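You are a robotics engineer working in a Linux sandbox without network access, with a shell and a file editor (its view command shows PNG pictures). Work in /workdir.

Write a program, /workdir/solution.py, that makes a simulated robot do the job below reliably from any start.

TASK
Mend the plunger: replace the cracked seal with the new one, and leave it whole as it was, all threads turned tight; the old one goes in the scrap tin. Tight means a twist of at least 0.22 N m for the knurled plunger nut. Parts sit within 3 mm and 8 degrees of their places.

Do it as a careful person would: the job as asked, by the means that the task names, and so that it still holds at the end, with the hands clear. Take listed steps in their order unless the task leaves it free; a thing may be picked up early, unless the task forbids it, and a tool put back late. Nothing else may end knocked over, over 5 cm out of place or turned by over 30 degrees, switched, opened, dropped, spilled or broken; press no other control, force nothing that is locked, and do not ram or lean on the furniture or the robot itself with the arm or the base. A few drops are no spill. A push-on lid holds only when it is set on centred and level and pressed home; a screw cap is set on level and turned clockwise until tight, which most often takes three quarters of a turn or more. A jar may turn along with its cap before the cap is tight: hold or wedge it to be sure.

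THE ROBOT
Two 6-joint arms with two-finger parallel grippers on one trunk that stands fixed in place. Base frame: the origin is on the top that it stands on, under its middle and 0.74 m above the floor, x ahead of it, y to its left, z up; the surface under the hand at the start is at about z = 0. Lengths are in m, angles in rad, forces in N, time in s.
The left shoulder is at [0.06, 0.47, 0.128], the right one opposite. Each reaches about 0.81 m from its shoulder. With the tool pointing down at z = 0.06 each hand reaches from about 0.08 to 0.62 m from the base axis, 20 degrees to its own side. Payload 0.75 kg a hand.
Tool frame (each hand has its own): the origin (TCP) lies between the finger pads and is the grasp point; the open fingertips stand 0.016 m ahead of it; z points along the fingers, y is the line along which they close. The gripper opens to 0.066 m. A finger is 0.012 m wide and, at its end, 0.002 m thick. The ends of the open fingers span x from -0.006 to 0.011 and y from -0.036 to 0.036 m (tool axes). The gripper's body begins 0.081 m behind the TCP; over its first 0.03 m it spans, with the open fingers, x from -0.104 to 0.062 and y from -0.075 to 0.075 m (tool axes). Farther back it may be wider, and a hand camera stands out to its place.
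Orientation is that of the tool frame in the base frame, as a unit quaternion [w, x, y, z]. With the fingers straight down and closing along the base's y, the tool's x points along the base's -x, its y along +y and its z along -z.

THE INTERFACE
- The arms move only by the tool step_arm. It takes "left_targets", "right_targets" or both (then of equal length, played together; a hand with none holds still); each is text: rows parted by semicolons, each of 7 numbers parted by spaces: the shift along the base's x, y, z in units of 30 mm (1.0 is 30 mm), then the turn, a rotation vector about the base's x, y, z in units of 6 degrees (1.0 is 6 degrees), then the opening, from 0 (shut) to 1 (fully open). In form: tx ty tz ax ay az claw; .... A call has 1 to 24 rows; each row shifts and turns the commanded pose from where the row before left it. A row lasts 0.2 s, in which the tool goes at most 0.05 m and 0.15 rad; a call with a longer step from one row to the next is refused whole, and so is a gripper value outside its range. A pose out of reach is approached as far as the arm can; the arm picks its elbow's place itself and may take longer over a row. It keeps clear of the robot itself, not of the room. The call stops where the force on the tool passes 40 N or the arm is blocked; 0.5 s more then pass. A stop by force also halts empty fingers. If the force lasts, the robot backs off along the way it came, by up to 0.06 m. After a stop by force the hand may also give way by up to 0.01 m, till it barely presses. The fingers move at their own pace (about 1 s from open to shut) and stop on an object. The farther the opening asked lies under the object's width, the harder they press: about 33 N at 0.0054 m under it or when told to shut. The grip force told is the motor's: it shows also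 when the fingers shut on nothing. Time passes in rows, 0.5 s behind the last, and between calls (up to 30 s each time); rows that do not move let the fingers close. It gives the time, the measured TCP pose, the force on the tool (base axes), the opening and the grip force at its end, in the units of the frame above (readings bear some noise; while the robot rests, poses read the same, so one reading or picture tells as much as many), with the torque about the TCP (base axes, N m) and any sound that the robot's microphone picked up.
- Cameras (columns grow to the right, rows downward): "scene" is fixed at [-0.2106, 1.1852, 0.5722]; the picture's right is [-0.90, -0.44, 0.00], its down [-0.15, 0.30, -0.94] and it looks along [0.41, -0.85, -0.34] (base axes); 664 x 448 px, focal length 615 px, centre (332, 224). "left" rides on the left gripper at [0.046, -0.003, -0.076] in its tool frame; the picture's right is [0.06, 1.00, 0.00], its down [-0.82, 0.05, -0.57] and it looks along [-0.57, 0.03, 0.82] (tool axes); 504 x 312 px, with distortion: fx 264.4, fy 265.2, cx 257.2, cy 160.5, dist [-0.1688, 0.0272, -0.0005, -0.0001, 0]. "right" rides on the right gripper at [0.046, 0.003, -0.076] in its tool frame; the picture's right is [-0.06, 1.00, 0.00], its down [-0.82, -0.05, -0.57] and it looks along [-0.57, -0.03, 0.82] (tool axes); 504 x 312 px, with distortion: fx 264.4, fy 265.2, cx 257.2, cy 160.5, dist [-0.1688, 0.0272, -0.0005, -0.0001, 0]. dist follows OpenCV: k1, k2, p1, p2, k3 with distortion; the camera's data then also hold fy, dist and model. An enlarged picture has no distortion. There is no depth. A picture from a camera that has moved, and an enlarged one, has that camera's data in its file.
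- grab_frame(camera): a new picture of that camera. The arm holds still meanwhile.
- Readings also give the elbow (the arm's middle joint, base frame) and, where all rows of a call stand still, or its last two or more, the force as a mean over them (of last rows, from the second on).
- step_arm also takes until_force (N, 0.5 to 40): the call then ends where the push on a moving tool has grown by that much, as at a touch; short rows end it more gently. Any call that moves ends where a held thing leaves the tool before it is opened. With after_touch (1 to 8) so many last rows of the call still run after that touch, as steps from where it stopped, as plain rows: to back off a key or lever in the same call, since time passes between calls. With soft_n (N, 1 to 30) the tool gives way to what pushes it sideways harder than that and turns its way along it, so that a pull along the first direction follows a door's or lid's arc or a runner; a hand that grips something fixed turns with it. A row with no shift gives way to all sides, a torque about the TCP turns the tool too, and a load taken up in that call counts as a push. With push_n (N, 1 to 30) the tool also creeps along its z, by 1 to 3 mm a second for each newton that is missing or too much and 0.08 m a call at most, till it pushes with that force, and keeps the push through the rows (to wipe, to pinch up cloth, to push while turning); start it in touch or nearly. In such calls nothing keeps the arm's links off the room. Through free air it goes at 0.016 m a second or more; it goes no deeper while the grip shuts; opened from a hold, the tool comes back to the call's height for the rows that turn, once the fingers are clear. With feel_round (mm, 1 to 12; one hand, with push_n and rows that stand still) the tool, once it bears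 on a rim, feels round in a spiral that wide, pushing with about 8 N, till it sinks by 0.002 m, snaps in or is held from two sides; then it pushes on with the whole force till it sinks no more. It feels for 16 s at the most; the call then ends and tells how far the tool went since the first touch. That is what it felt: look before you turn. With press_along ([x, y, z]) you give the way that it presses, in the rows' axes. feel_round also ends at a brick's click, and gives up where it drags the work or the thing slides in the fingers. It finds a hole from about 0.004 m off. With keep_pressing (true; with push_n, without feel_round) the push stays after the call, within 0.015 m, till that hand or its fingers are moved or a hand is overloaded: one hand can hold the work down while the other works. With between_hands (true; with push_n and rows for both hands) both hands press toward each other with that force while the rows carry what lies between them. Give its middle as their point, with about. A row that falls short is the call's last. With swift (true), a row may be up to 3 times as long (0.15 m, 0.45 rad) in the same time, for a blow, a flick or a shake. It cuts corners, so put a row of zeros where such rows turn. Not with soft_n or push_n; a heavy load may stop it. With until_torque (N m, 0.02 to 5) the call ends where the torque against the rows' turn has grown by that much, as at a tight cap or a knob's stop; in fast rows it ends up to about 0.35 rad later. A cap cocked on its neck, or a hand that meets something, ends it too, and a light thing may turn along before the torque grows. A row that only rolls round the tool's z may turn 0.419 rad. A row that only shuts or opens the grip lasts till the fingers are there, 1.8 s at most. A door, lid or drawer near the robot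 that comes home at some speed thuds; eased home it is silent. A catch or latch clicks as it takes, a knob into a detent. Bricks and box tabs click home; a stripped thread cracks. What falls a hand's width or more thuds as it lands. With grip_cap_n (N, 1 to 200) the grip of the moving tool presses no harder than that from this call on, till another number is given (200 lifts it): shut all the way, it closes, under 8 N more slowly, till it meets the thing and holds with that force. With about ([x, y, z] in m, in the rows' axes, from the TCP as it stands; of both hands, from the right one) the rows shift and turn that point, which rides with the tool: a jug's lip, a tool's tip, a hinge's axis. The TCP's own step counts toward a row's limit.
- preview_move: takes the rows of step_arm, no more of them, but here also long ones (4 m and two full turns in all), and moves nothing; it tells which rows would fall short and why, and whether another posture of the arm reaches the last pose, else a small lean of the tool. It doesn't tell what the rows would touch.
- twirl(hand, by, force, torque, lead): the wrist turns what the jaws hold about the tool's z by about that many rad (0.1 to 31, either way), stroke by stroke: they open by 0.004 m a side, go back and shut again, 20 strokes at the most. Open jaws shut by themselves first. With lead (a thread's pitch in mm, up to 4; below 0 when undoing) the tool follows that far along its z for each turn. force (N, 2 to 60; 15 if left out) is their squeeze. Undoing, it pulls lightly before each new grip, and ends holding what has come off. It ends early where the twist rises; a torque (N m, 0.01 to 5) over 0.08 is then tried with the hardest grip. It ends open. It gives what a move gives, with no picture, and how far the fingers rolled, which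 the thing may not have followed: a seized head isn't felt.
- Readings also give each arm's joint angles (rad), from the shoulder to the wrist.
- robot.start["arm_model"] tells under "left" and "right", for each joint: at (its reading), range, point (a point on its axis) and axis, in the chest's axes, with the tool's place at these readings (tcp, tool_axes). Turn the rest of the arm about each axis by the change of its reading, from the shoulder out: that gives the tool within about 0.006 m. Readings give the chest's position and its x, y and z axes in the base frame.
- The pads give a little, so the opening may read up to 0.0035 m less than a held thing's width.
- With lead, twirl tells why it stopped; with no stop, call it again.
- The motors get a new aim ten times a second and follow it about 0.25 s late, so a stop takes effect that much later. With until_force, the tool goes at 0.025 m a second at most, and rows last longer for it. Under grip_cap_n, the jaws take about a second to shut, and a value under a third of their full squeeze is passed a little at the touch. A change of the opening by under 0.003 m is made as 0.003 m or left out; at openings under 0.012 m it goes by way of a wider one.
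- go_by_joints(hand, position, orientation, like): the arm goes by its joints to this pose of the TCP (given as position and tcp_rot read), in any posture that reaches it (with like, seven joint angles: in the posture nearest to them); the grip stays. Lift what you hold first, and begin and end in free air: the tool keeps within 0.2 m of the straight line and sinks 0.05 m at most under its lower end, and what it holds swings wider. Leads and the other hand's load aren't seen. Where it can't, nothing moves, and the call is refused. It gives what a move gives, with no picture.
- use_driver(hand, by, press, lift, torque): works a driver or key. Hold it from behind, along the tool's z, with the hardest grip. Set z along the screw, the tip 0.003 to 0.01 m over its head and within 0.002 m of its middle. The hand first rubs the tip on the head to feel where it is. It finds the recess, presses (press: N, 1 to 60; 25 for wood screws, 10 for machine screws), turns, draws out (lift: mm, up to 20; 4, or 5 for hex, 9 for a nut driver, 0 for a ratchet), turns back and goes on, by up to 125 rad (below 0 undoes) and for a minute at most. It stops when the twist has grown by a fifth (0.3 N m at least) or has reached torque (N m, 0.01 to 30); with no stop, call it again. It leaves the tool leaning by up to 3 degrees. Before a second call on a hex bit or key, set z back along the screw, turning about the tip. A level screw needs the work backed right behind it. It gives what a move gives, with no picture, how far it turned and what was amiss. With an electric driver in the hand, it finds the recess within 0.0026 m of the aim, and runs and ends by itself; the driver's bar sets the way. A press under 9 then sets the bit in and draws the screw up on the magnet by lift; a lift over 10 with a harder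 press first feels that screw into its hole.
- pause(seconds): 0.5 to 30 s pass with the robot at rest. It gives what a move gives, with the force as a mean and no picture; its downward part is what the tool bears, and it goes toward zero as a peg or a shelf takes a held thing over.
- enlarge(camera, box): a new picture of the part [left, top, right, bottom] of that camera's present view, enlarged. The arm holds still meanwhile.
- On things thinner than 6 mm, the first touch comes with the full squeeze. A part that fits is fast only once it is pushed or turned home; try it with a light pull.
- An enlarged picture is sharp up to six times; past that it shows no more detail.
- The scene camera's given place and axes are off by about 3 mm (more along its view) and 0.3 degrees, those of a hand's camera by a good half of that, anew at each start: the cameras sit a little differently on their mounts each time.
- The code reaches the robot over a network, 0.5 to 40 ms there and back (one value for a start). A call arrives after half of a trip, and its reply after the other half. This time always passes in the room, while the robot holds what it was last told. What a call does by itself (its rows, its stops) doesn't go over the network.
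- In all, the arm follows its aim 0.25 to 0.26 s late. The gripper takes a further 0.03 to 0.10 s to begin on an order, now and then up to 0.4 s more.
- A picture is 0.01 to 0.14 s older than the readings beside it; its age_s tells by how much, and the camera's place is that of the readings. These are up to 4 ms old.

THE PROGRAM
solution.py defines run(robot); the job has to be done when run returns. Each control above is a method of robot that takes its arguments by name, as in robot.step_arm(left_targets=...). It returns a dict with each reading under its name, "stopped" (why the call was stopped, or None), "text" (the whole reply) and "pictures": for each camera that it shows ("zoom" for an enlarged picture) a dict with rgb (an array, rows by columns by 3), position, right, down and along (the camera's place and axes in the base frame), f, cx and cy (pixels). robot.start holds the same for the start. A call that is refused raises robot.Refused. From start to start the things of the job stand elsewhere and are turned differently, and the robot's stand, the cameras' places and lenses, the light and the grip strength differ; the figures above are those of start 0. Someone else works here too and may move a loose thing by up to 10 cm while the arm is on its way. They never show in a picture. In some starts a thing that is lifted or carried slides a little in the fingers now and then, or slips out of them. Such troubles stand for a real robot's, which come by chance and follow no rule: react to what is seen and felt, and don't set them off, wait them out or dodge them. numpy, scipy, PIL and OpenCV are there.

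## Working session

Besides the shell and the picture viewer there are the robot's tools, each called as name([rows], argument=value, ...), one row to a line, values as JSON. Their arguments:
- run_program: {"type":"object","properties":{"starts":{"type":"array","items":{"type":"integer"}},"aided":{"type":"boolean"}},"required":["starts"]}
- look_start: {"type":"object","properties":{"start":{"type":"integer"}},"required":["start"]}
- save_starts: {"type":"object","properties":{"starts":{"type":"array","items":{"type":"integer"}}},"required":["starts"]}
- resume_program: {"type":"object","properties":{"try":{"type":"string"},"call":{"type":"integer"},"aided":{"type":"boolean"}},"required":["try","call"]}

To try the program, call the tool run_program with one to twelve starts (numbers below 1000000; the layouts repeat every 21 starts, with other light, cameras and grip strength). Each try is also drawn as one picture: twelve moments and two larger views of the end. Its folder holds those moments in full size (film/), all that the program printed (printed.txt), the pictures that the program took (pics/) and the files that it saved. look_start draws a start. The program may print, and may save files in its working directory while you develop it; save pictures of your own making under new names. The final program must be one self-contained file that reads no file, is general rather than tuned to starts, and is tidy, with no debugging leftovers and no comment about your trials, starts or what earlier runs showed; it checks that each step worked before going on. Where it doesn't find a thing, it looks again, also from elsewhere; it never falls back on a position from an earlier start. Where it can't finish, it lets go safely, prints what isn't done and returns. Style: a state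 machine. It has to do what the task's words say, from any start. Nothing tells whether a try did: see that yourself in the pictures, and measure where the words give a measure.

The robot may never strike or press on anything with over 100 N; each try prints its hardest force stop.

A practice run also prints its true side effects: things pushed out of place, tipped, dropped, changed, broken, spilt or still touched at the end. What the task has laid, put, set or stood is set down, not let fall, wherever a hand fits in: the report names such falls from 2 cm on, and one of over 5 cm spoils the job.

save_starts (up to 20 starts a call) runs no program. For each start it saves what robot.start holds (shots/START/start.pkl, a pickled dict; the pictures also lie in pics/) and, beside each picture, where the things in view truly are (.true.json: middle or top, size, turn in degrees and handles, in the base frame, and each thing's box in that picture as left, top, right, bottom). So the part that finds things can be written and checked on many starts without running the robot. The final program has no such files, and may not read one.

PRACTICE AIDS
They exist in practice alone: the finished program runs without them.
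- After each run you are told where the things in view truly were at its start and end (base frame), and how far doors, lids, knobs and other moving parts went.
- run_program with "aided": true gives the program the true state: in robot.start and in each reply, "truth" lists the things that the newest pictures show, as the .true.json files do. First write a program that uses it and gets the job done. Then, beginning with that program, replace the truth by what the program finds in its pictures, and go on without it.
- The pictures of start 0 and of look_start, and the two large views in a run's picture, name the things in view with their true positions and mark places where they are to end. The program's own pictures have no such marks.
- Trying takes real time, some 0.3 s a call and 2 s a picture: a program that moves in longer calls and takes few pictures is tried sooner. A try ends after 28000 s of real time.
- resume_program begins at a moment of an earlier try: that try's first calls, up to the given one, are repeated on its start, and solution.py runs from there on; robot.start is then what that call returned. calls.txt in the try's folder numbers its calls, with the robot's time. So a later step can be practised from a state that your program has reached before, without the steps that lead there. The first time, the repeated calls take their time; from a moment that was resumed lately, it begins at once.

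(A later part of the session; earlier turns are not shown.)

View /workdir/runs/058_start829800/film.png

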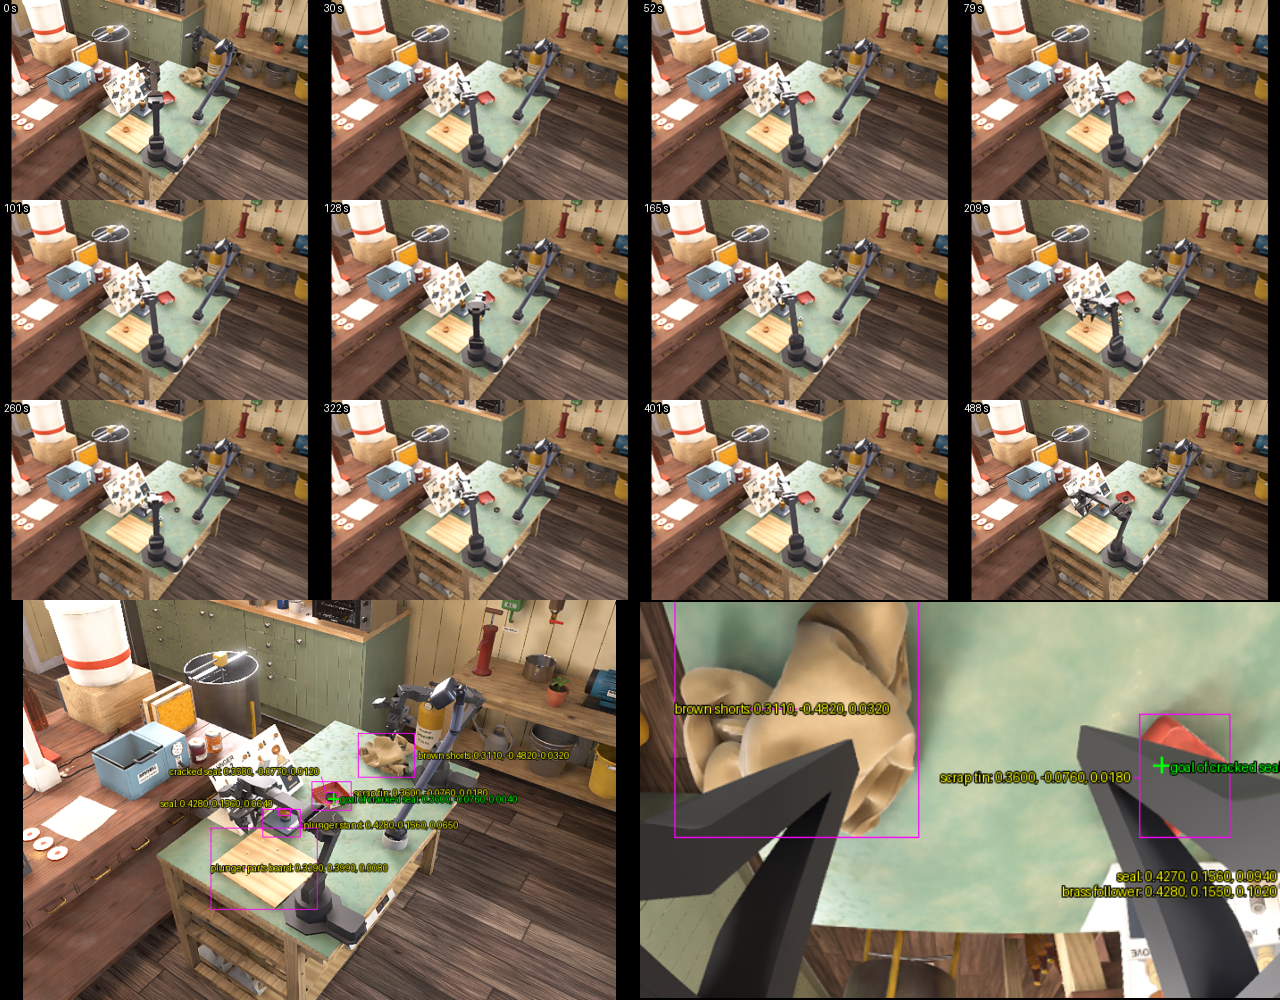

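```bash
cd /workdir && ls runs/058_start829800 runs/058_start829800/film; grep -n -i "force" runs/058_start781334/calls.txt | head; sed -n 1,3p runs/058_start781334/calls.txt | cut -c1-300; sed -n 345,545p dev/job.py
```

```text
runs/058_start829800:
calls.txt
film
film.png
pics
printed.txt
solution.py

runs/058_start829800/film:
00_0s.png
01_30s.png
02_52s.png
03_79s.png
04_101s.png
05_128s.png
06_165s.png
07_209s.png
08_260s.png
09_322s.png
10_401s.png
11_488s.png
1 2.0 s go_by_joints
2 3.3 s go_by_joints
3 3.4 s grab_frame
        return hand

    # ------------------------------------------------------------ the plunger

    def stand(self):
        return self.hand.stand if self.hand.stand is not None else self.other(self.hand).stand

    def plunger(self, parts):
        shape = STAND
        for part in parts:
            shape = shape.plus(part.shape, part.height)
        return shape

    def on_axis(self, height, base=None, yaw=None):
        """An upright pose at a height over the stand's middle or another base, turned away from the shoulder."""
        foot = (self.stand() if base is None else base)[:3, 3]
        return frame(foot + UP * height, turned(self.hand.bearing(self.stand()[:3, 3]) if yaw is None else yaw))

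    def rod_lean(self, part):
        """The tool's lean at the rod: none, unless that is near the end of the arm's reach."""
        beyond = self.left.reach(self.stand()[:3, 3]) - 0.53
        return 0.0 if part is self.nut else float(np.clip(5 * beyond, 0, 0.25))

    def at_rod(self, part):
        return attitude(self.hand.bearing(self.stand()[:3, 3]), self.rod_lean(part))

    def foot(self):
        return (self.hand.place() @ self.hand.hold)[:3, 3]

    def sits_well(self):
        hand, part = self.hand, self.hand.load
        askew = abs(part.askew(hand.pitch() + self.rod_lean(part)))
        return hand.hold_seen and askew < (5.8 if part is self.nut else 13) * DEG

    # ------------------------------------------------------------ looking

    def look(self, box=CLOSE):
        view = self.hand.look(box)
        self.table.note(view)
        return view

    def outlook(self, hand, point, turn=0.0, distance=0.15):
        """A pose from which the camera shows a point on the table, facing away from the shoulder but for a turn."""
        bearing = hand.bearing(point)
        point = hand.points[0] * [1, 1, 0] + turned(bearing) @ [np.clip(hand.reach(point), 0.33, 0.62), 0, 0.21]
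        return frame(point, attitude(bearing + turn)) @ frame([distance, 0, 0])

    def viewpoints(self, near, hands):
        """Hands and their poses to search from, those that best show this point first."""
        clutter, options = self.clutter(tall=True), []
        for hand in hands:
            points = [near] + [hand.points[0] + turned(bearing * DEG) @ [reach, 0, 0]
                               for bearing in range(-80, 81, 32) for reach in (0.33, 0.51)]
            for point, turn in itertools.product(points, (0, -1, 1)):
                pose = self.outlook(hand, point, turn)
                clear = pose[0, 3] > 0.08 and clutter.depths([pose], tool_points(0.066), 0)[0] < 0
                if clear and on_top(point, 0.1) and hand.manages(pose):
                    cost = np.linalg.norm((point - near)[:2]) + 0.25 * (hand is not self.hand) + 0.2 * abs(turn)
                    options.append((cost, hand, pose))
        return [option[1:] for option in sorted(options, key=lambda option: option[0])]

    def find_stand(self):
        """Looks for the stand's plate, from elsewhere when need be, and fits the whole stand there."""
        hand, known = self.hand, self.stand()
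        near = MIDDLE if known is None else known[:3, 3]
        poses = [None if known is None else self.outlook(hand, near, 0, 0.19)]
        poses += [pose for _, pose in self.viewpoints(near, [hand])]
        for count in range(10):
            pose = poses.pop(0) if poses else None
            if pose is not None:
                self.travel(pose)
            view = self.look(WIDE)
            score, square = find_square(view, "grey", 0.07, 0.014)
            if score < 0.3:
                continue
            shape, spread = self.plunger(self.stack), [0.02, 0.02, 0.01, 0.06, 0.06, 0.1]
            fit = best_fit(view, shape, [inv(view.eye) @ square], spread, (0.03, 0.03), UP * 0.03)
            quarters = [fit.pose @ frame(rotation=turned(quarter * np.pi / 2)) for quarter in range(4)]
            fit = max((Fit(view, shape, pose, spread, 4, UP * 0.03) for pose in quarters), key=lambda fit: fit.support)
            if fit.support > (0.75 if count < 4 else 0.65) and fit.count > 300:
                hand.learn(view, fit.pose)
                self.spot_tin(view)
                return
            if count % 2 == 0:
                poses.insert(0, self.outlook(hand, square[:3, 3]))
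        raise Setback("the stand is not to be seen")

    def sight(self, view):
        """Fits the stand near where it was last seen, leaving out the part in work."""
        hand = self.hand
        shape = self.plunger([part for part in self.stack if part is not self.part])
        if self.part in self.stack and self.part is not hand.load:
            shape = shape.plus(self.part.shape.bulk(), self.part.height)
        tilt = 0.004 if hand.load else 0.01
        spread = [5 * MM, 5 * MM, 3 * MM, tilt, tilt, 0.04]
        fit = best_fit(view, shape, [inv(view.eye) @ hand.stand], spread, (0.1, 0.1), UP * 0.14)
        if fit.support < 0.62 or fit.count < 70:
            return False
        hand.learn(view, fit.pose)
        return True

    def hover(self):
        """Goes over the rod, makes sure of the stand's place from there and returns that picture."""
        hand = self.hand
        for _ in range(5):
            over = self.on_axis(ROD_TOP + 0.016)
            goal = hand.carrying(over) if hand.load else around(over[:3, 3] + UP * 9 * MM, self.at_rod(self.part))
            if np.linalg.norm((hand.place() - over)[:2, 3]) < 0.015 and hand.place()[2, 3] < goal[2, 3] - 0.01:
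                hand.lift(goal[2, 3], pace=0.02)
                if abs(hand.q[5]) > 0.3:
                    hand.face_ahead()
            self.travel(goal)
            view = self.look()
            if not self.sight(view):
                self.find_stand()
            elif apart(self.on_axis(ROD_TOP + 0.016), over)[0] < 0.012:
                return view
        raise Setback("the stand does not show from above")

    def on_rod(self, view, part):
        """Whether the picture shows a part on top of the others on the rod, or cocked on its end; notes how high."""
        stand, middle = inv(view.eye) @ self.hand.stand, UP * part.shape.height() / 2
        upright = [frame(UP * height) for height in [part.height, *np.arange(part.seat, ROD_TOP + 2 * MM, 2 * MM)]]
        cocked = [frame(UP * (ROD_TOP - depth * MM), turned(yaw * DEG, tilt * DEG))
                  for yaw in range(0, 360, 30) for tilt in (18, 32, 46) for depth in (3, 7)]
        for poses, shift, tilt, reach, least in ((upright, 0.7, 0.01, 0.004, 0.6), (cocked, 2, 0.12, 0.03, 0.77)):
            spread = [shift * MM, shift * MM, 2 * MM, tilt, tilt, 1e-5]
            fit = best_fit(view, part.shape, [stand @ pose for pose in poses], spread, (reach, reach),
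                           screens=[(self.plunger(self.stack[:-1]), stand)])
            if fit.support >= least and fit.count >= 30:
                part.pose = frame(apply(view.eye @ fit.pose, middle) - middle)
                part.rests_at(part.pose[2, 3] if poses is upright else ROD_TOP + 2 * MM)
                return True
        return False

    def loose(self):
        return [part for part in self.mended + [self.old] if part not in self.stack and part is not self.hand.load]

    def mask_others(self, view, part):
        back = inv(view.eye)
        for other in self.loose():
            if other is not part and not other.lost:
                view.cover(apply(back @ other.pose, other.shape.hull()), 0)
        for other in self.stack:
            view.cover(apply(back @ self.on_axis(other.height), other.shape.hull()), 0)

    def candidates(self, view, part):
        """Spots at which a wide picture seems to show a part, the likeliest first; a second search asks less."""
        plan = Plan(view, 7 * MM, TOP + 0.03, 0.06)
        self.mask_others(view, part)
        near = np.linalg.norm(plan.points[..., :2] - view.eye[:2, 3], axis=-1) < 0.4
        matches = []
        for point in plan.points[plan.seen & near]:
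            found = find_shape(view, part.shape, point, 0.036)
            matches += [(score, pose) for score, pose in found[:3]
                        if on_top(pose[:3, 3]) and part.colour in colours_of(view, part.shape, pose)][:1]
        matches.sort(key=lambda match: -match[0])
        fits = [fit_shape(view, part.shape, part.shape.spot(pose), 0.01) for _, pose in matches[:6]]
        spots, least = [], 0.3 if part.searches else 0.45
        for fit in sorted((fit for fit in fits if fit and fit.merit > least), key=lambda fit: -fit.evidence):
            spot = part.shape.spot(fit.place)
            spots += [spot] * all(np.linalg.norm(spot - other) > 0.025 for other in spots)
        return spots[:3]

    def identify(self, view, part, spot):
        """Whether an enlarged picture shows a lost part at a spot, and not another of its colour; notes how it lies."""
        unmasked = view.free.copy()
        self.mask_others(view, part)
        fit = fit_shape(view, part.shape, spot, 0.02)
        if fit is None or fit.merit < 0.58:
            return False
        view.free = unmasked
        evidence, colours = PartFit(view, part.shape, fit.place).evidence, colours_of(view, part.shape, fit.place)
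        for other in self.loose():
            if other.colour in colours and other.shape is not part.shape:
                rival = fit_shape(view, other.shape, part.shape.spot(fit.place), 0.01)
                if rival and rival.evidence > 1.25 * evidence:
                    return False
        return self.accept(view, part, fit, 0.58)

    def locate(self, view, part):
        """Whether a close picture shows a loose part as it was thought to lie, or clearly otherwise; notes how."""
        shape, turns = part.shape, [0] if part.flat() else [0, -0.15, 0.15, -0.3, 0.3]
        matches = find_shape(view, shape, part.spot(), 0.018, [turned(turn) @ part.pose[:3, :3] for turn in turns])
        expected = max((PartFit(view, shape, pose) for pose in [part.pose] + [pose for _, pose in matches]),
                       key=lambda fit: fit.evidence)
        other = fit_shape(view, shape, part.spot(), 0.04)
        if other and other.evidence > 1.1 * expected.evidence and self.accept(view, part, other, 0.58):
            return True
        return self.accept(view, part, expected, 0.3 if expected.edge_on else 0.45)

    def accept(self, view, part, fit, least):
        """Notes a fit as the part's pose if it is good, of its colour and where a part can lie."""
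        shape, pose = part.shape, fit.place
        *aside, ground = apply(inv(self.stand()), shape.spot(pose))
        lowest = -0.005 if np.abs(aside).max() < 0.065 else -0.02
        can_lie = on_top(pose[:3, 3]) and np.hypot(*aside) > 0.03 and ground > lowest
        if fit.merit < least or not can_lie or part.colour not in colours_of(view, shape, pose):
            return False
        if shape.mirrored and pose[:3, 2] @ part.pose[:3, 2] < -0.2:
            pose = shape.inverted(pose)
```

```bash
cd /workdir && ls runs/058_start829800/pics | grep png | tail -12; python3 - <<'E'
from PIL import Image
import glob
fs=sorted(glob.glob('/workdir/runs/058_start829800/pics/*.png'))[-8:]
ims=[Image.open(f).convert('RGB') for f in fs]
W=420;H=300
o=Image.new('RGB',(W*4,H*2))
for i,im in enumerate(ims):
    im.thumbnail((W,H)); o.paste(im,(i%4*W,i//4*H))
o.save('/tmp/last.png')
E
grep -n -B12 -A12 pause runs/058_start781334/calls.txt | cut -c1-200 | head -60
```

```text
310_zoom.png
324_zoom.png
337_zoom.png
348_zoom.png
360_zoom.png
388_zoom.png
428_zoom.png
431_right.png
433_zoom.png
440_zoom.png
442_right.png
449_zoom.png
270-270 334.9 s step_arm
271-271 335.6 s step_arm
272-272 336.3 s step_arm
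273-273 336.4 s enlarge
274-274 338.4 s step_arm
275-275 338.4 s enlarge
276-276 339.2 s step_arm
277-277 340.0 s step_arm
278-278 340.7 s step_arm
279-279 341.4 s step_arm
280-280 342.2 s step_arm
281-281 343.4 s step_arm
282:282 344.9 s pause
283-283 346.1 s step_arm
284-284 348.0 s step_arm
285-285 350.0 s step_arm
286-286 351.3 s go_by_joints
287-287 354.6 s step_arm
288-288 354.7 s enlarge
289-289 355.6 s step_arm
290-290 356.3 s step_arm
291-291 357.0 s step_arm
292-292 357.8 s step_arm
293-293 358.5 s step_arm
294-294 359.2 s step_arm
```

View /tmp/last.png

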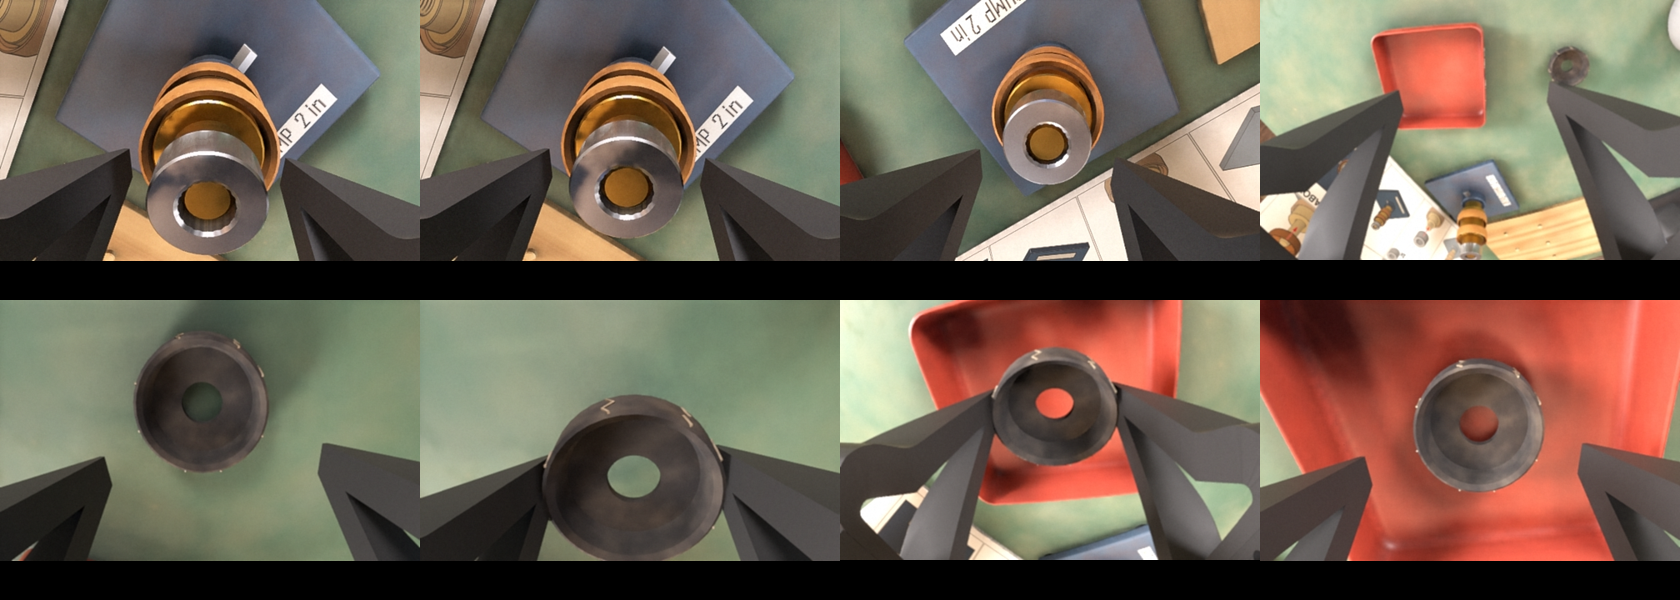

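```bash
cd /workdir && cat dev/arm.py dev/hand.py
```

```text
# ---------------------------------------------------------------- one arm

class Setback(Exception):
    """A step did not work: the job takes stock and tries again."""


class Arm:
    """Moves one arm by its readings, and leads each joint across the dead band of its friction."""

    JOINTS = [0, 1, 3, 4, 5, 6]
    SLACK = np.array([0.8, 1.5, 1.5, 1.5, 1.5, 4.0]) * 0.001
    LEAST_ELBOW, MOST_ELBOW, LEAST_WRIST = 0.62, 2.6, 0.35

    def __init__(self, robot, name):
        self.robot, self.name = robot, name
        start, model = robot.start, robot.start["arm_model"][name]
        chest = frame(start["chest position"], np.array(start["chest axes"]).T)
        self.home = np.array(model["at"])[self.JOINTS]
        self.limits = np.array(model["range"])[self.JOINTS]
        self.limits[2], self.limits[4, 0] = (self.LEAST_ELBOW, self.MOST_ELBOW), self.LEAST_WRIST
        self.axes = unit(np.array(model["axis"])[self.JOINTS] @ chest[:3, :3].T)
        self.points = apply(chest, np.array(model["point"])[self.JOINTS])
        tool = Rotation.from_matrix(np.array(model["tool_axes"]).T).as_matrix()
        self.home_pose = chest @ frame(model["tcp"], tool)
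        self.note(start)
        self.trim = np.zeros(6)
        self.aim = self.q + self.sag(self.q)
        self.opening = 1.0

    def note(self, reply):
        self.reply = reply
        self.q = np.array(reply[self.name + "_joint angles"])[self.JOINTS]
        self.pose = frame(reply[self.name + "_position"], self.forward(self.q)[0][:3, :3])
        self.gap = reply[self.name + "_finger_gap"]

    def forward(self, q):
        """The tool's pose and the Jacobian at these joint angles."""
        pose, axes, points = np.eye(4), [], []
        for axis, point, change in zip(self.axes, self.points, q - self.home):
            axes.append(pose[:3, :3] @ axis)
            points.append(apply(pose, point))
            turn = rot(axis * change)
            pose = pose @ frame(point - turn @ point, turn)
        pose = pose @ self.home_pose
        return pose, np.hstack([np.cross(axes, pose[:3, 3] - np.array(points)), axes]).T

    def solve(self, pose, q):
        """The joint angles near q for a pose; at the end of the arm's reach the tool leans."""
        weights, (low, high) = np.array([1, 1, 1, 0.03, 0.03, 0.03]), self.limits.T
        for _ in range(30):
            now, jacobian = self.forward(q)
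            miss = np.r_[pose[:3, 3] - now[:3, 3], rotvec(pose[:3, :3] @ now[:3, :3].T)] * weights
            step = np.linalg.lstsq(jacobian * weights[:, None], miss, rcond=1e-4)[0]
            stuck = ((q <= low) & (step < 0)) | ((q >= high) & (step > 0))
            if stuck.any():
                step = np.linalg.lstsq(jacobian * weights[:, None] * ~stuck, miss, rcond=1e-4)[0]
            q = np.clip(q + step / max(1, np.abs(step).max() / 0.3), low, high)
            if np.abs(step).max() < 1e-5:
                break
        return q

    def reach(self, position):
        return float(np.linalg.norm(np.asarray(position)[:2] - self.points[0, :2]))

    def bearing(self, position):
        way = np.asarray(position)[:2] - self.points[0, :2]
        return float(np.arctan2(way[1], way[0]))

    def joints(self, pose):
        """The joint angles for a pose in the arm's usual posture."""
        bearing, sense = self.bearing(pose[:3, 3]), self.axes[0, 2]
        roll = wrap(bearing - np.arctan2(-pose[0, 1], pose[1, 1]))
        return self.solve(pose, np.array([sense * bearing, 0.4, 1.3, 0, 1.3, sense * roll]))

    def manages(self, pose):
        if self.reach(pose[:3, 3]) > 0.7:
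            return False
        q = self.joints(pose)
        distance, angle = apart(self.forward(q)[0], pose)
        at_ease = q[2] < self.MOST_ELBOW - 0.1 and q[4] > self.LEAST_WRIST + 0.2 and abs(q[5]) < 2.75
        return distance < MM and angle < DEG and at_ease

    def sag(self, q):
        """How far the aim lies from a joint that friction does not hold either way."""
        return np.array([0, -51 * self.reach(self.forward(q)[0][:3, 3]), -8, 0, 0, 0]) * 0.001 + self.trim

    def band(self):
        """Half the dead band of each joint; the shoulder's grows with the reach."""
        return np.array([2.2, 38 * self.reach(self.pose[:3, 3]), 6, 4, 4.5, 3]) * 0.001

    def lead(self):
        return self.aim - self.q - self.sag(self.q)

    def send(self, aims, turn_most=0.145, **options):
        """Plays joint aims as rows."""
        rows, before = [], self.forward(self.aim)[0]
        for aim in aims:
            after = self.forward(aim)[0]
            shift, turn = after[:3, 3] - before[:3, 3], rotvec(after[:3, :3] @ before[:3, :3].T)
            count = int(max(np.linalg.norm(shift) / 0.048, np.linalg.norm(turn) / turn_most)) + 1
            row = np.r_[shift / 0.03 / count, turn / (6 * DEG) / count, self.opening]
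            rows += [" ".join(f"{value:.5f}" for value in row)] * count
            before = after
        for first in range(0, len(rows), 24):
            text = ";".join(rows[first:first + 24])
            self.note(self.robot.step_arm(**{self.name + "_targets": text}, **options))
            if self.reply["stopped"]:
                break
        self.aim = self.q.copy() if self.reply["stopped"] else np.array(aims[-1])
        if self.reply["stopped"] and "until_torque" not in options:
            raise Setback(self.reply["stopped"])
        return self.reply

    def jump(self, position):
        """Goes through free air to a place, fingers down; after that the aim is known exactly."""
        like = self.robot.start[self.name + "_joint angles"]
        self.note(self.robot.go_by_joints(hand=self.name, position=[float(value) for value in position],
                                          orientation=[0, 0, 1, 0], like=like))
        self.aim, self.trim = self.solve(frame(position, attitude()), self.q), np.zeros(6)

    def follow(self, path, free=True):
        """Drives the joints along a path. In free air, a lag beyond the dead band trims the aims."""
        band = self.band()
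        resting, aims = self.q, []
        lead = np.clip(self.lead(), -band, band)
        for q in path:
            driven = np.abs(q - resting) > self.SLACK
            lead = np.where(driven, np.sign(q - resting) * band, lead)
            resting = np.where(driven, q, resting)
            aims.append(resting + lead + self.sag(q))
        was = self.q
        self.send(aims)
        if free:
            if np.linalg.norm((self.forward(resting)[0] - self.pose)[:3, 3]) > 0.03:
                self.aim = self.q + self.sag(self.q)
                raise Setback("the arm did not get where it was sent")
            lag = self.lead()
            excess = np.where(np.abs(self.q - was) > 0.01, lag - lead, lag - np.clip(lag, -band, band))
            self.trim = np.clip(self.trim + excess, -0.06, 0.06)

    def move(self, *goals, pace=0.035, free=True):
        """Goes straight from pose to pose, as the arm reads them, by pace m a row and gently downward."""
        start, path = self.pose, [self.q]
        origin = self.forward(self.q)[0][:3, 3] - start[:3, 3]
        for goal in goals:
            shift, turn = goal[:3, 3] - start[:3, 3], rotvec(goal[:3, :3] @ start[:3, :3].T)
            count = int(max(np.linalg.norm(shift) / pace, -shift[2] / 0.02, np.linalg.norm(turn) / 0.12)) + 1
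            for part in np.arange(1, count + 1) / count:
                pose = frame(origin + start[:3, 3] + shift * part, rot(turn * part) @ start[:3, :3])
                path.append(self.solve(pose, path[-1]))
            start = goal
        self.follow(path[1:], free)

    def roll(self, angle, step=0.4, **options):
        """Turns only the wrist's last joint, to this angle."""
        turn = angle - self.aim[5]
        count = int(abs(turn) / step) + 1
        aims = [self.aim + np.eye(6)[5] * turn * part for part in np.arange(1, count + 1) / count]
        return self.send(aims, 0.41, **options)

    def miss(self, goal):
        return np.r_[goal[:3, 3] - self.pose[:3, 3], rotvec(goal[:3, :3] @ self.pose[:3, :3].T)]

    def settle(self, goal, across, height=1.2 * MM):
        """Trims the pose, mostly with the light joints, till it is that near the goal or will come no nearer."""
        trim = self.trim
        for _ in range(7):
            miss = self.miss(goal)
            level = np.linalg.norm(miss[3:]) < 1.0 * DEG
            if np.hypot(*miss[:2]) < across and abs(miss[2]) < height and level:
                return
            if np.linalg.norm(miss[:3]) > 6 * MM or not level:
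                self.move(goal)
            else:
                ease = np.array([2, 10 if abs(miss[2]) > 0.8 * height else 0, 0, 10, 10, 10]) * 0.001
                scale = np.array([0.3 * MM, 0.3 * MM, 0.6 * MM, DEG, DEG, DEG])
                slopes = self.forward(self.q)[1] * ease / scale[:, None]
                step = np.linalg.solve(slopes.T @ slopes + np.eye(6), slopes.T @ (miss / scale))
                self.follow([self.q + ease * step])
            self.trim = np.clip(self.trim, trim - 0.01, trim + 0.01)

    def relax(self):
        """Stops pressing on what the tool touches."""
        self.send([self.q + self.sag(self.q)])

    def grip(self, gap):
        self.opening = float(np.clip(gap / 0.066, 0, 1))
        self.send([self.aim])


# ---------------------------------------------------------------- one hand

TIP = 15.5 * MM
PAD = np.array([2.5, 0, 10.5]) * MM
CLOSE, WIDE = [100, 0, 410, 192], None


def tool_points(gap):
    """Points on the fingers, their tips first, and some millimetres outside the gripper's body and the wrist."""
    points = [(3.75 + across * (5.25 + 0.18 * back), side * (gap / 2 / MM + out * min(2.5 + 0.52 * back, 42)),
               TIP / MM - back) for back in (0, 8, 16, 26, 38, 52, 66, 80)
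              for across in (-1, 0, 1) for out in (0, 0.5, 1) for side in (-1, 1)]
    points += [(x, y, z) for x in np.linspace(-110, 68, 13) for y in np.linspace(-81, 81, 12) for z in (-75, -111)]
    points += [(x, y, z) for x in (-45, 0, 45) for y in (-45, 0, 45) for z in range(-140, -270, -40)]
    return np.array(points) * MM


def off_ground(pose, ground):
    """The tool's pose, raised till the fingertips are clear of the ground."""
    tips = apply(pose, [(-1.5 * MM, 0, TIP), (9 * MM, 0, TIP)])[:, 2].min()
    return frame(UP * max(0, ground + 4 * MM - tips)) @ pose


def around(point, rotation, pad=PAD):
    """The tool's pose with its pads either side of a point."""
    return frame(point - rotation @ pad, rotation)


class Hand(Arm):
    """An arm with its camera, its load, and what pictures have shown of the errors in its readings."""

    def __init__(self, robot, name, rest):
        super().__init__(robot, name)
        view = View(robot.start["pictures"][name])
        self.rest = np.array(rest)
        self.given = inv(view.pose) @ self.pose
        self.mount = Fit(view, finger_edges(self.gap), self.given, [3 * MM] * 3 + [0.002] * 3, 12).pose
        self.offsets, self.rise = np.zeros(6), 0.0
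        self.stand = self.load = self.hold = None
        self.hold_seen = True

    def send(self, aims, turn_most=0.145, **options):
        reply = super().send(aims, turn_most, **options)
        if self.load and not self.holds():
            raise Setback(f"the {self.load.name} is no longer in the fingers")
        return reply

    def place(self):
        """The tool's true pose."""
        return frame(self.pose[:3, 3] + UP * self.rise, self.forward(self.q + self.offsets)[0][:3, :3])

    def yaw(self):
        place = self.place()
        return float(np.arctan2(-place[0, 1], place[1, 1]))

    def reading(self, pose):
        """What the arm reads when its tool truly has this pose."""
        position = pose[:3, 3] - UP * self.rise
        q = self.joints(frame(position, pose[:3, :3]))
        error = self.forward(q + self.offsets)[0][:3, :3] @ self.forward(q)[0][:3, :3].T
        return frame(position, error.T @ pose[:3, :3])

    def learn(self, view, seen):
        """The stand is upright on the table: seeing it gives the tool's true tilt and height."""
        tool, stand = self.place(), view.eye @ seen
        level = swing(stand[:3, 2], UP)
        offset = level @ (stand[:3, 3] - tool[:3, 3])
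        self.offsets[3:] += np.linalg.solve(self.forward(self.q + self.offsets)[1][3:, 3:], rotvec(level))
        self.rise = -offset[2] - self.pose[2, 3]
        self.stand = frame((tool[:3, 3] + offset) * [1, 1, 0], level @ stand[:3, :3])
        view.eye = self.place() @ inv(self.mount)

    def look(self, box=CLOSE):
        """A new picture, with the fingers masked; so is the load, once its pose in them is measured."""
        if box is WIDE:
            view = View(self.robot.grab_frame(camera=self.name)["pictures"][self.name])
        else:
            view = View(self.robot.enlarge(camera=self.name, box=box)["pictures"]["zoom"])
        self.pose = frame((view.pose @ self.given)[:3, 3], self.pose[:3, :3])
        view.eye = self.place() @ inv(self.mount)
        for side in (-1, 1):
            view.cover(apply(self.mount, finger_hull(self.gap, side)), 0.008 * view.focal[0])
        if self.load:
            if not self.by_faces():
                self.inspect(view)
            view.cover(apply(self.mount @ self.hold, self.load.shape.hull()), 0.012 * view.focal[0])
        return view

    def inspect(self, view):
        """Measures how the load sits in the fingers."""
        shape = IN_FINGERS.get(self.load.shape, self.load.shape)
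        pinch = UP * apply(inv(self.hold), PAD)[2]
        pinched = apply(self.hold, pinch) * [1, 0, 1]
        spread = [3 * MM, 0.7 * MM, 3 * MM, 0.012, 0.06, 1e-5]
        for turns, least in (([0, -8, 8, -17, 17, -28, 28], 0.6), ([-40, 40, -55, 55, -70, 70, -90, 90], 0.7)):
            poses = [self.mount @ frame(pinched + deeper * UP, FLIP @ turned(0, self.pitch() + turn * DEG))
                     @ frame(-pinch) for turn in turns for deeper in (0, -4 * MM, 4 * MM)]
            fit = best_fit(view, shape, poses, spread, (0.005, 0.12), pinch)
            self.hold_seen = fit.support > least
            if self.hold_seen:
                self.hold = inv(self.mount) @ fit.pose
                return

    def by_faces(self):
        """Whether the load is pinched by its two faces instead of its rim."""
        return abs(self.hold[1, 2]) > 0.7

    def pitch(self):
        """The load's tilt when the fingers point straight down."""
        return -np.pi / 2 if self.by_faces() else tilt_of(FLIP @ self.hold[:3, :3], 0)

    def holds(self):
        return self.gap > 0.009

    def take(self, part):
        """Shuts the fingers on a part."""
        self.grip(0)
        self.hold, self.hold_seen = inv(self.place()) @ part.pose, True
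        widths = [part.shape.height()] if self.by_faces() else [part.neck[1], part.waist[1]]
        if all(abs(self.gap + 1.5 * MM - width) > 4 * MM for width in widths):
            raise Setback(f"the fingers missed the {part.name}")
        centred = UP * part.shape.height() / 2 * self.by_faces()
        rotation = FLIP @ turned(np.copysign(np.pi / 2, self.hold[1, 2]) * self.by_faces(), self.pitch())
        self.load, self.hold = part, frame(apply(self.hold, centred) * [1, 0, 1], rotation) @ frame(-centred)

    def release(self):
        self.load = None
        self.grip(self.gap + 11 * MM)

    def carrying(self, pose):
        """The tool's pose when the load has this one."""
        return pose @ inv(self.hold)

    def go(self, pose, **options):
        self.move(self.reading(pose), **options)

    def lift(self, height, **options):
        """Goes straight up or down till the tool's origin is at this height."""
        pose = self.pose.copy()
        pose[2, 3] = height - self.rise
        self.move(pose, **options)

    def points_of_tool(self):
        load = [apply(self.hold, self.load.shape.hull())] if self.load else []
        return np.vstack([tool_points(self.gap)] + load)

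    def travel(self, goal, clutter, **options):
        """Goes up, across by the joints as high as the things on the way call for, and down."""
        goal = self.reading(goal)
        if np.linalg.norm((goal - self.pose)[:2, 3]) < 0.012 and apart(goal, self.pose)[1] < 0.2:
            return self.move(goal, **options)
        change = self.joints(goal) - self.q
        count = int(max(np.linalg.norm((goal - self.pose)[:2, 3]) / 0.033, np.abs(change).max() / 0.14)) + 2
        way = self.q + np.outer(np.linspace(0, 1, count), change)
        stops = np.array([self.forward(q)[0] for q in way])
        places = [frame(stop[:3, 3] + UP * self.rise, self.forward(q + self.offsets)[0][:3, :3])
                  for stop, q in zip(stops, way)]
        heights = stops[:, 2, 3] + clutter.depths(places, self.points_of_tool(), 0.02, 0.035) + 0.014
        heights = np.maximum(maximum_filter1d(heights, 3), stops[:, 2, 3])
        stops[:, 2, 3] = np.minimum(np.maximum.accumulate(heights), np.maximum.accumulate(heights[::-1])[::-1])
        self.move(*stops, goal, **options)

    def face_ahead(self):
        """Unwinds the wrist till the camera looks away from the shoulder."""
        self.roll(0)
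```

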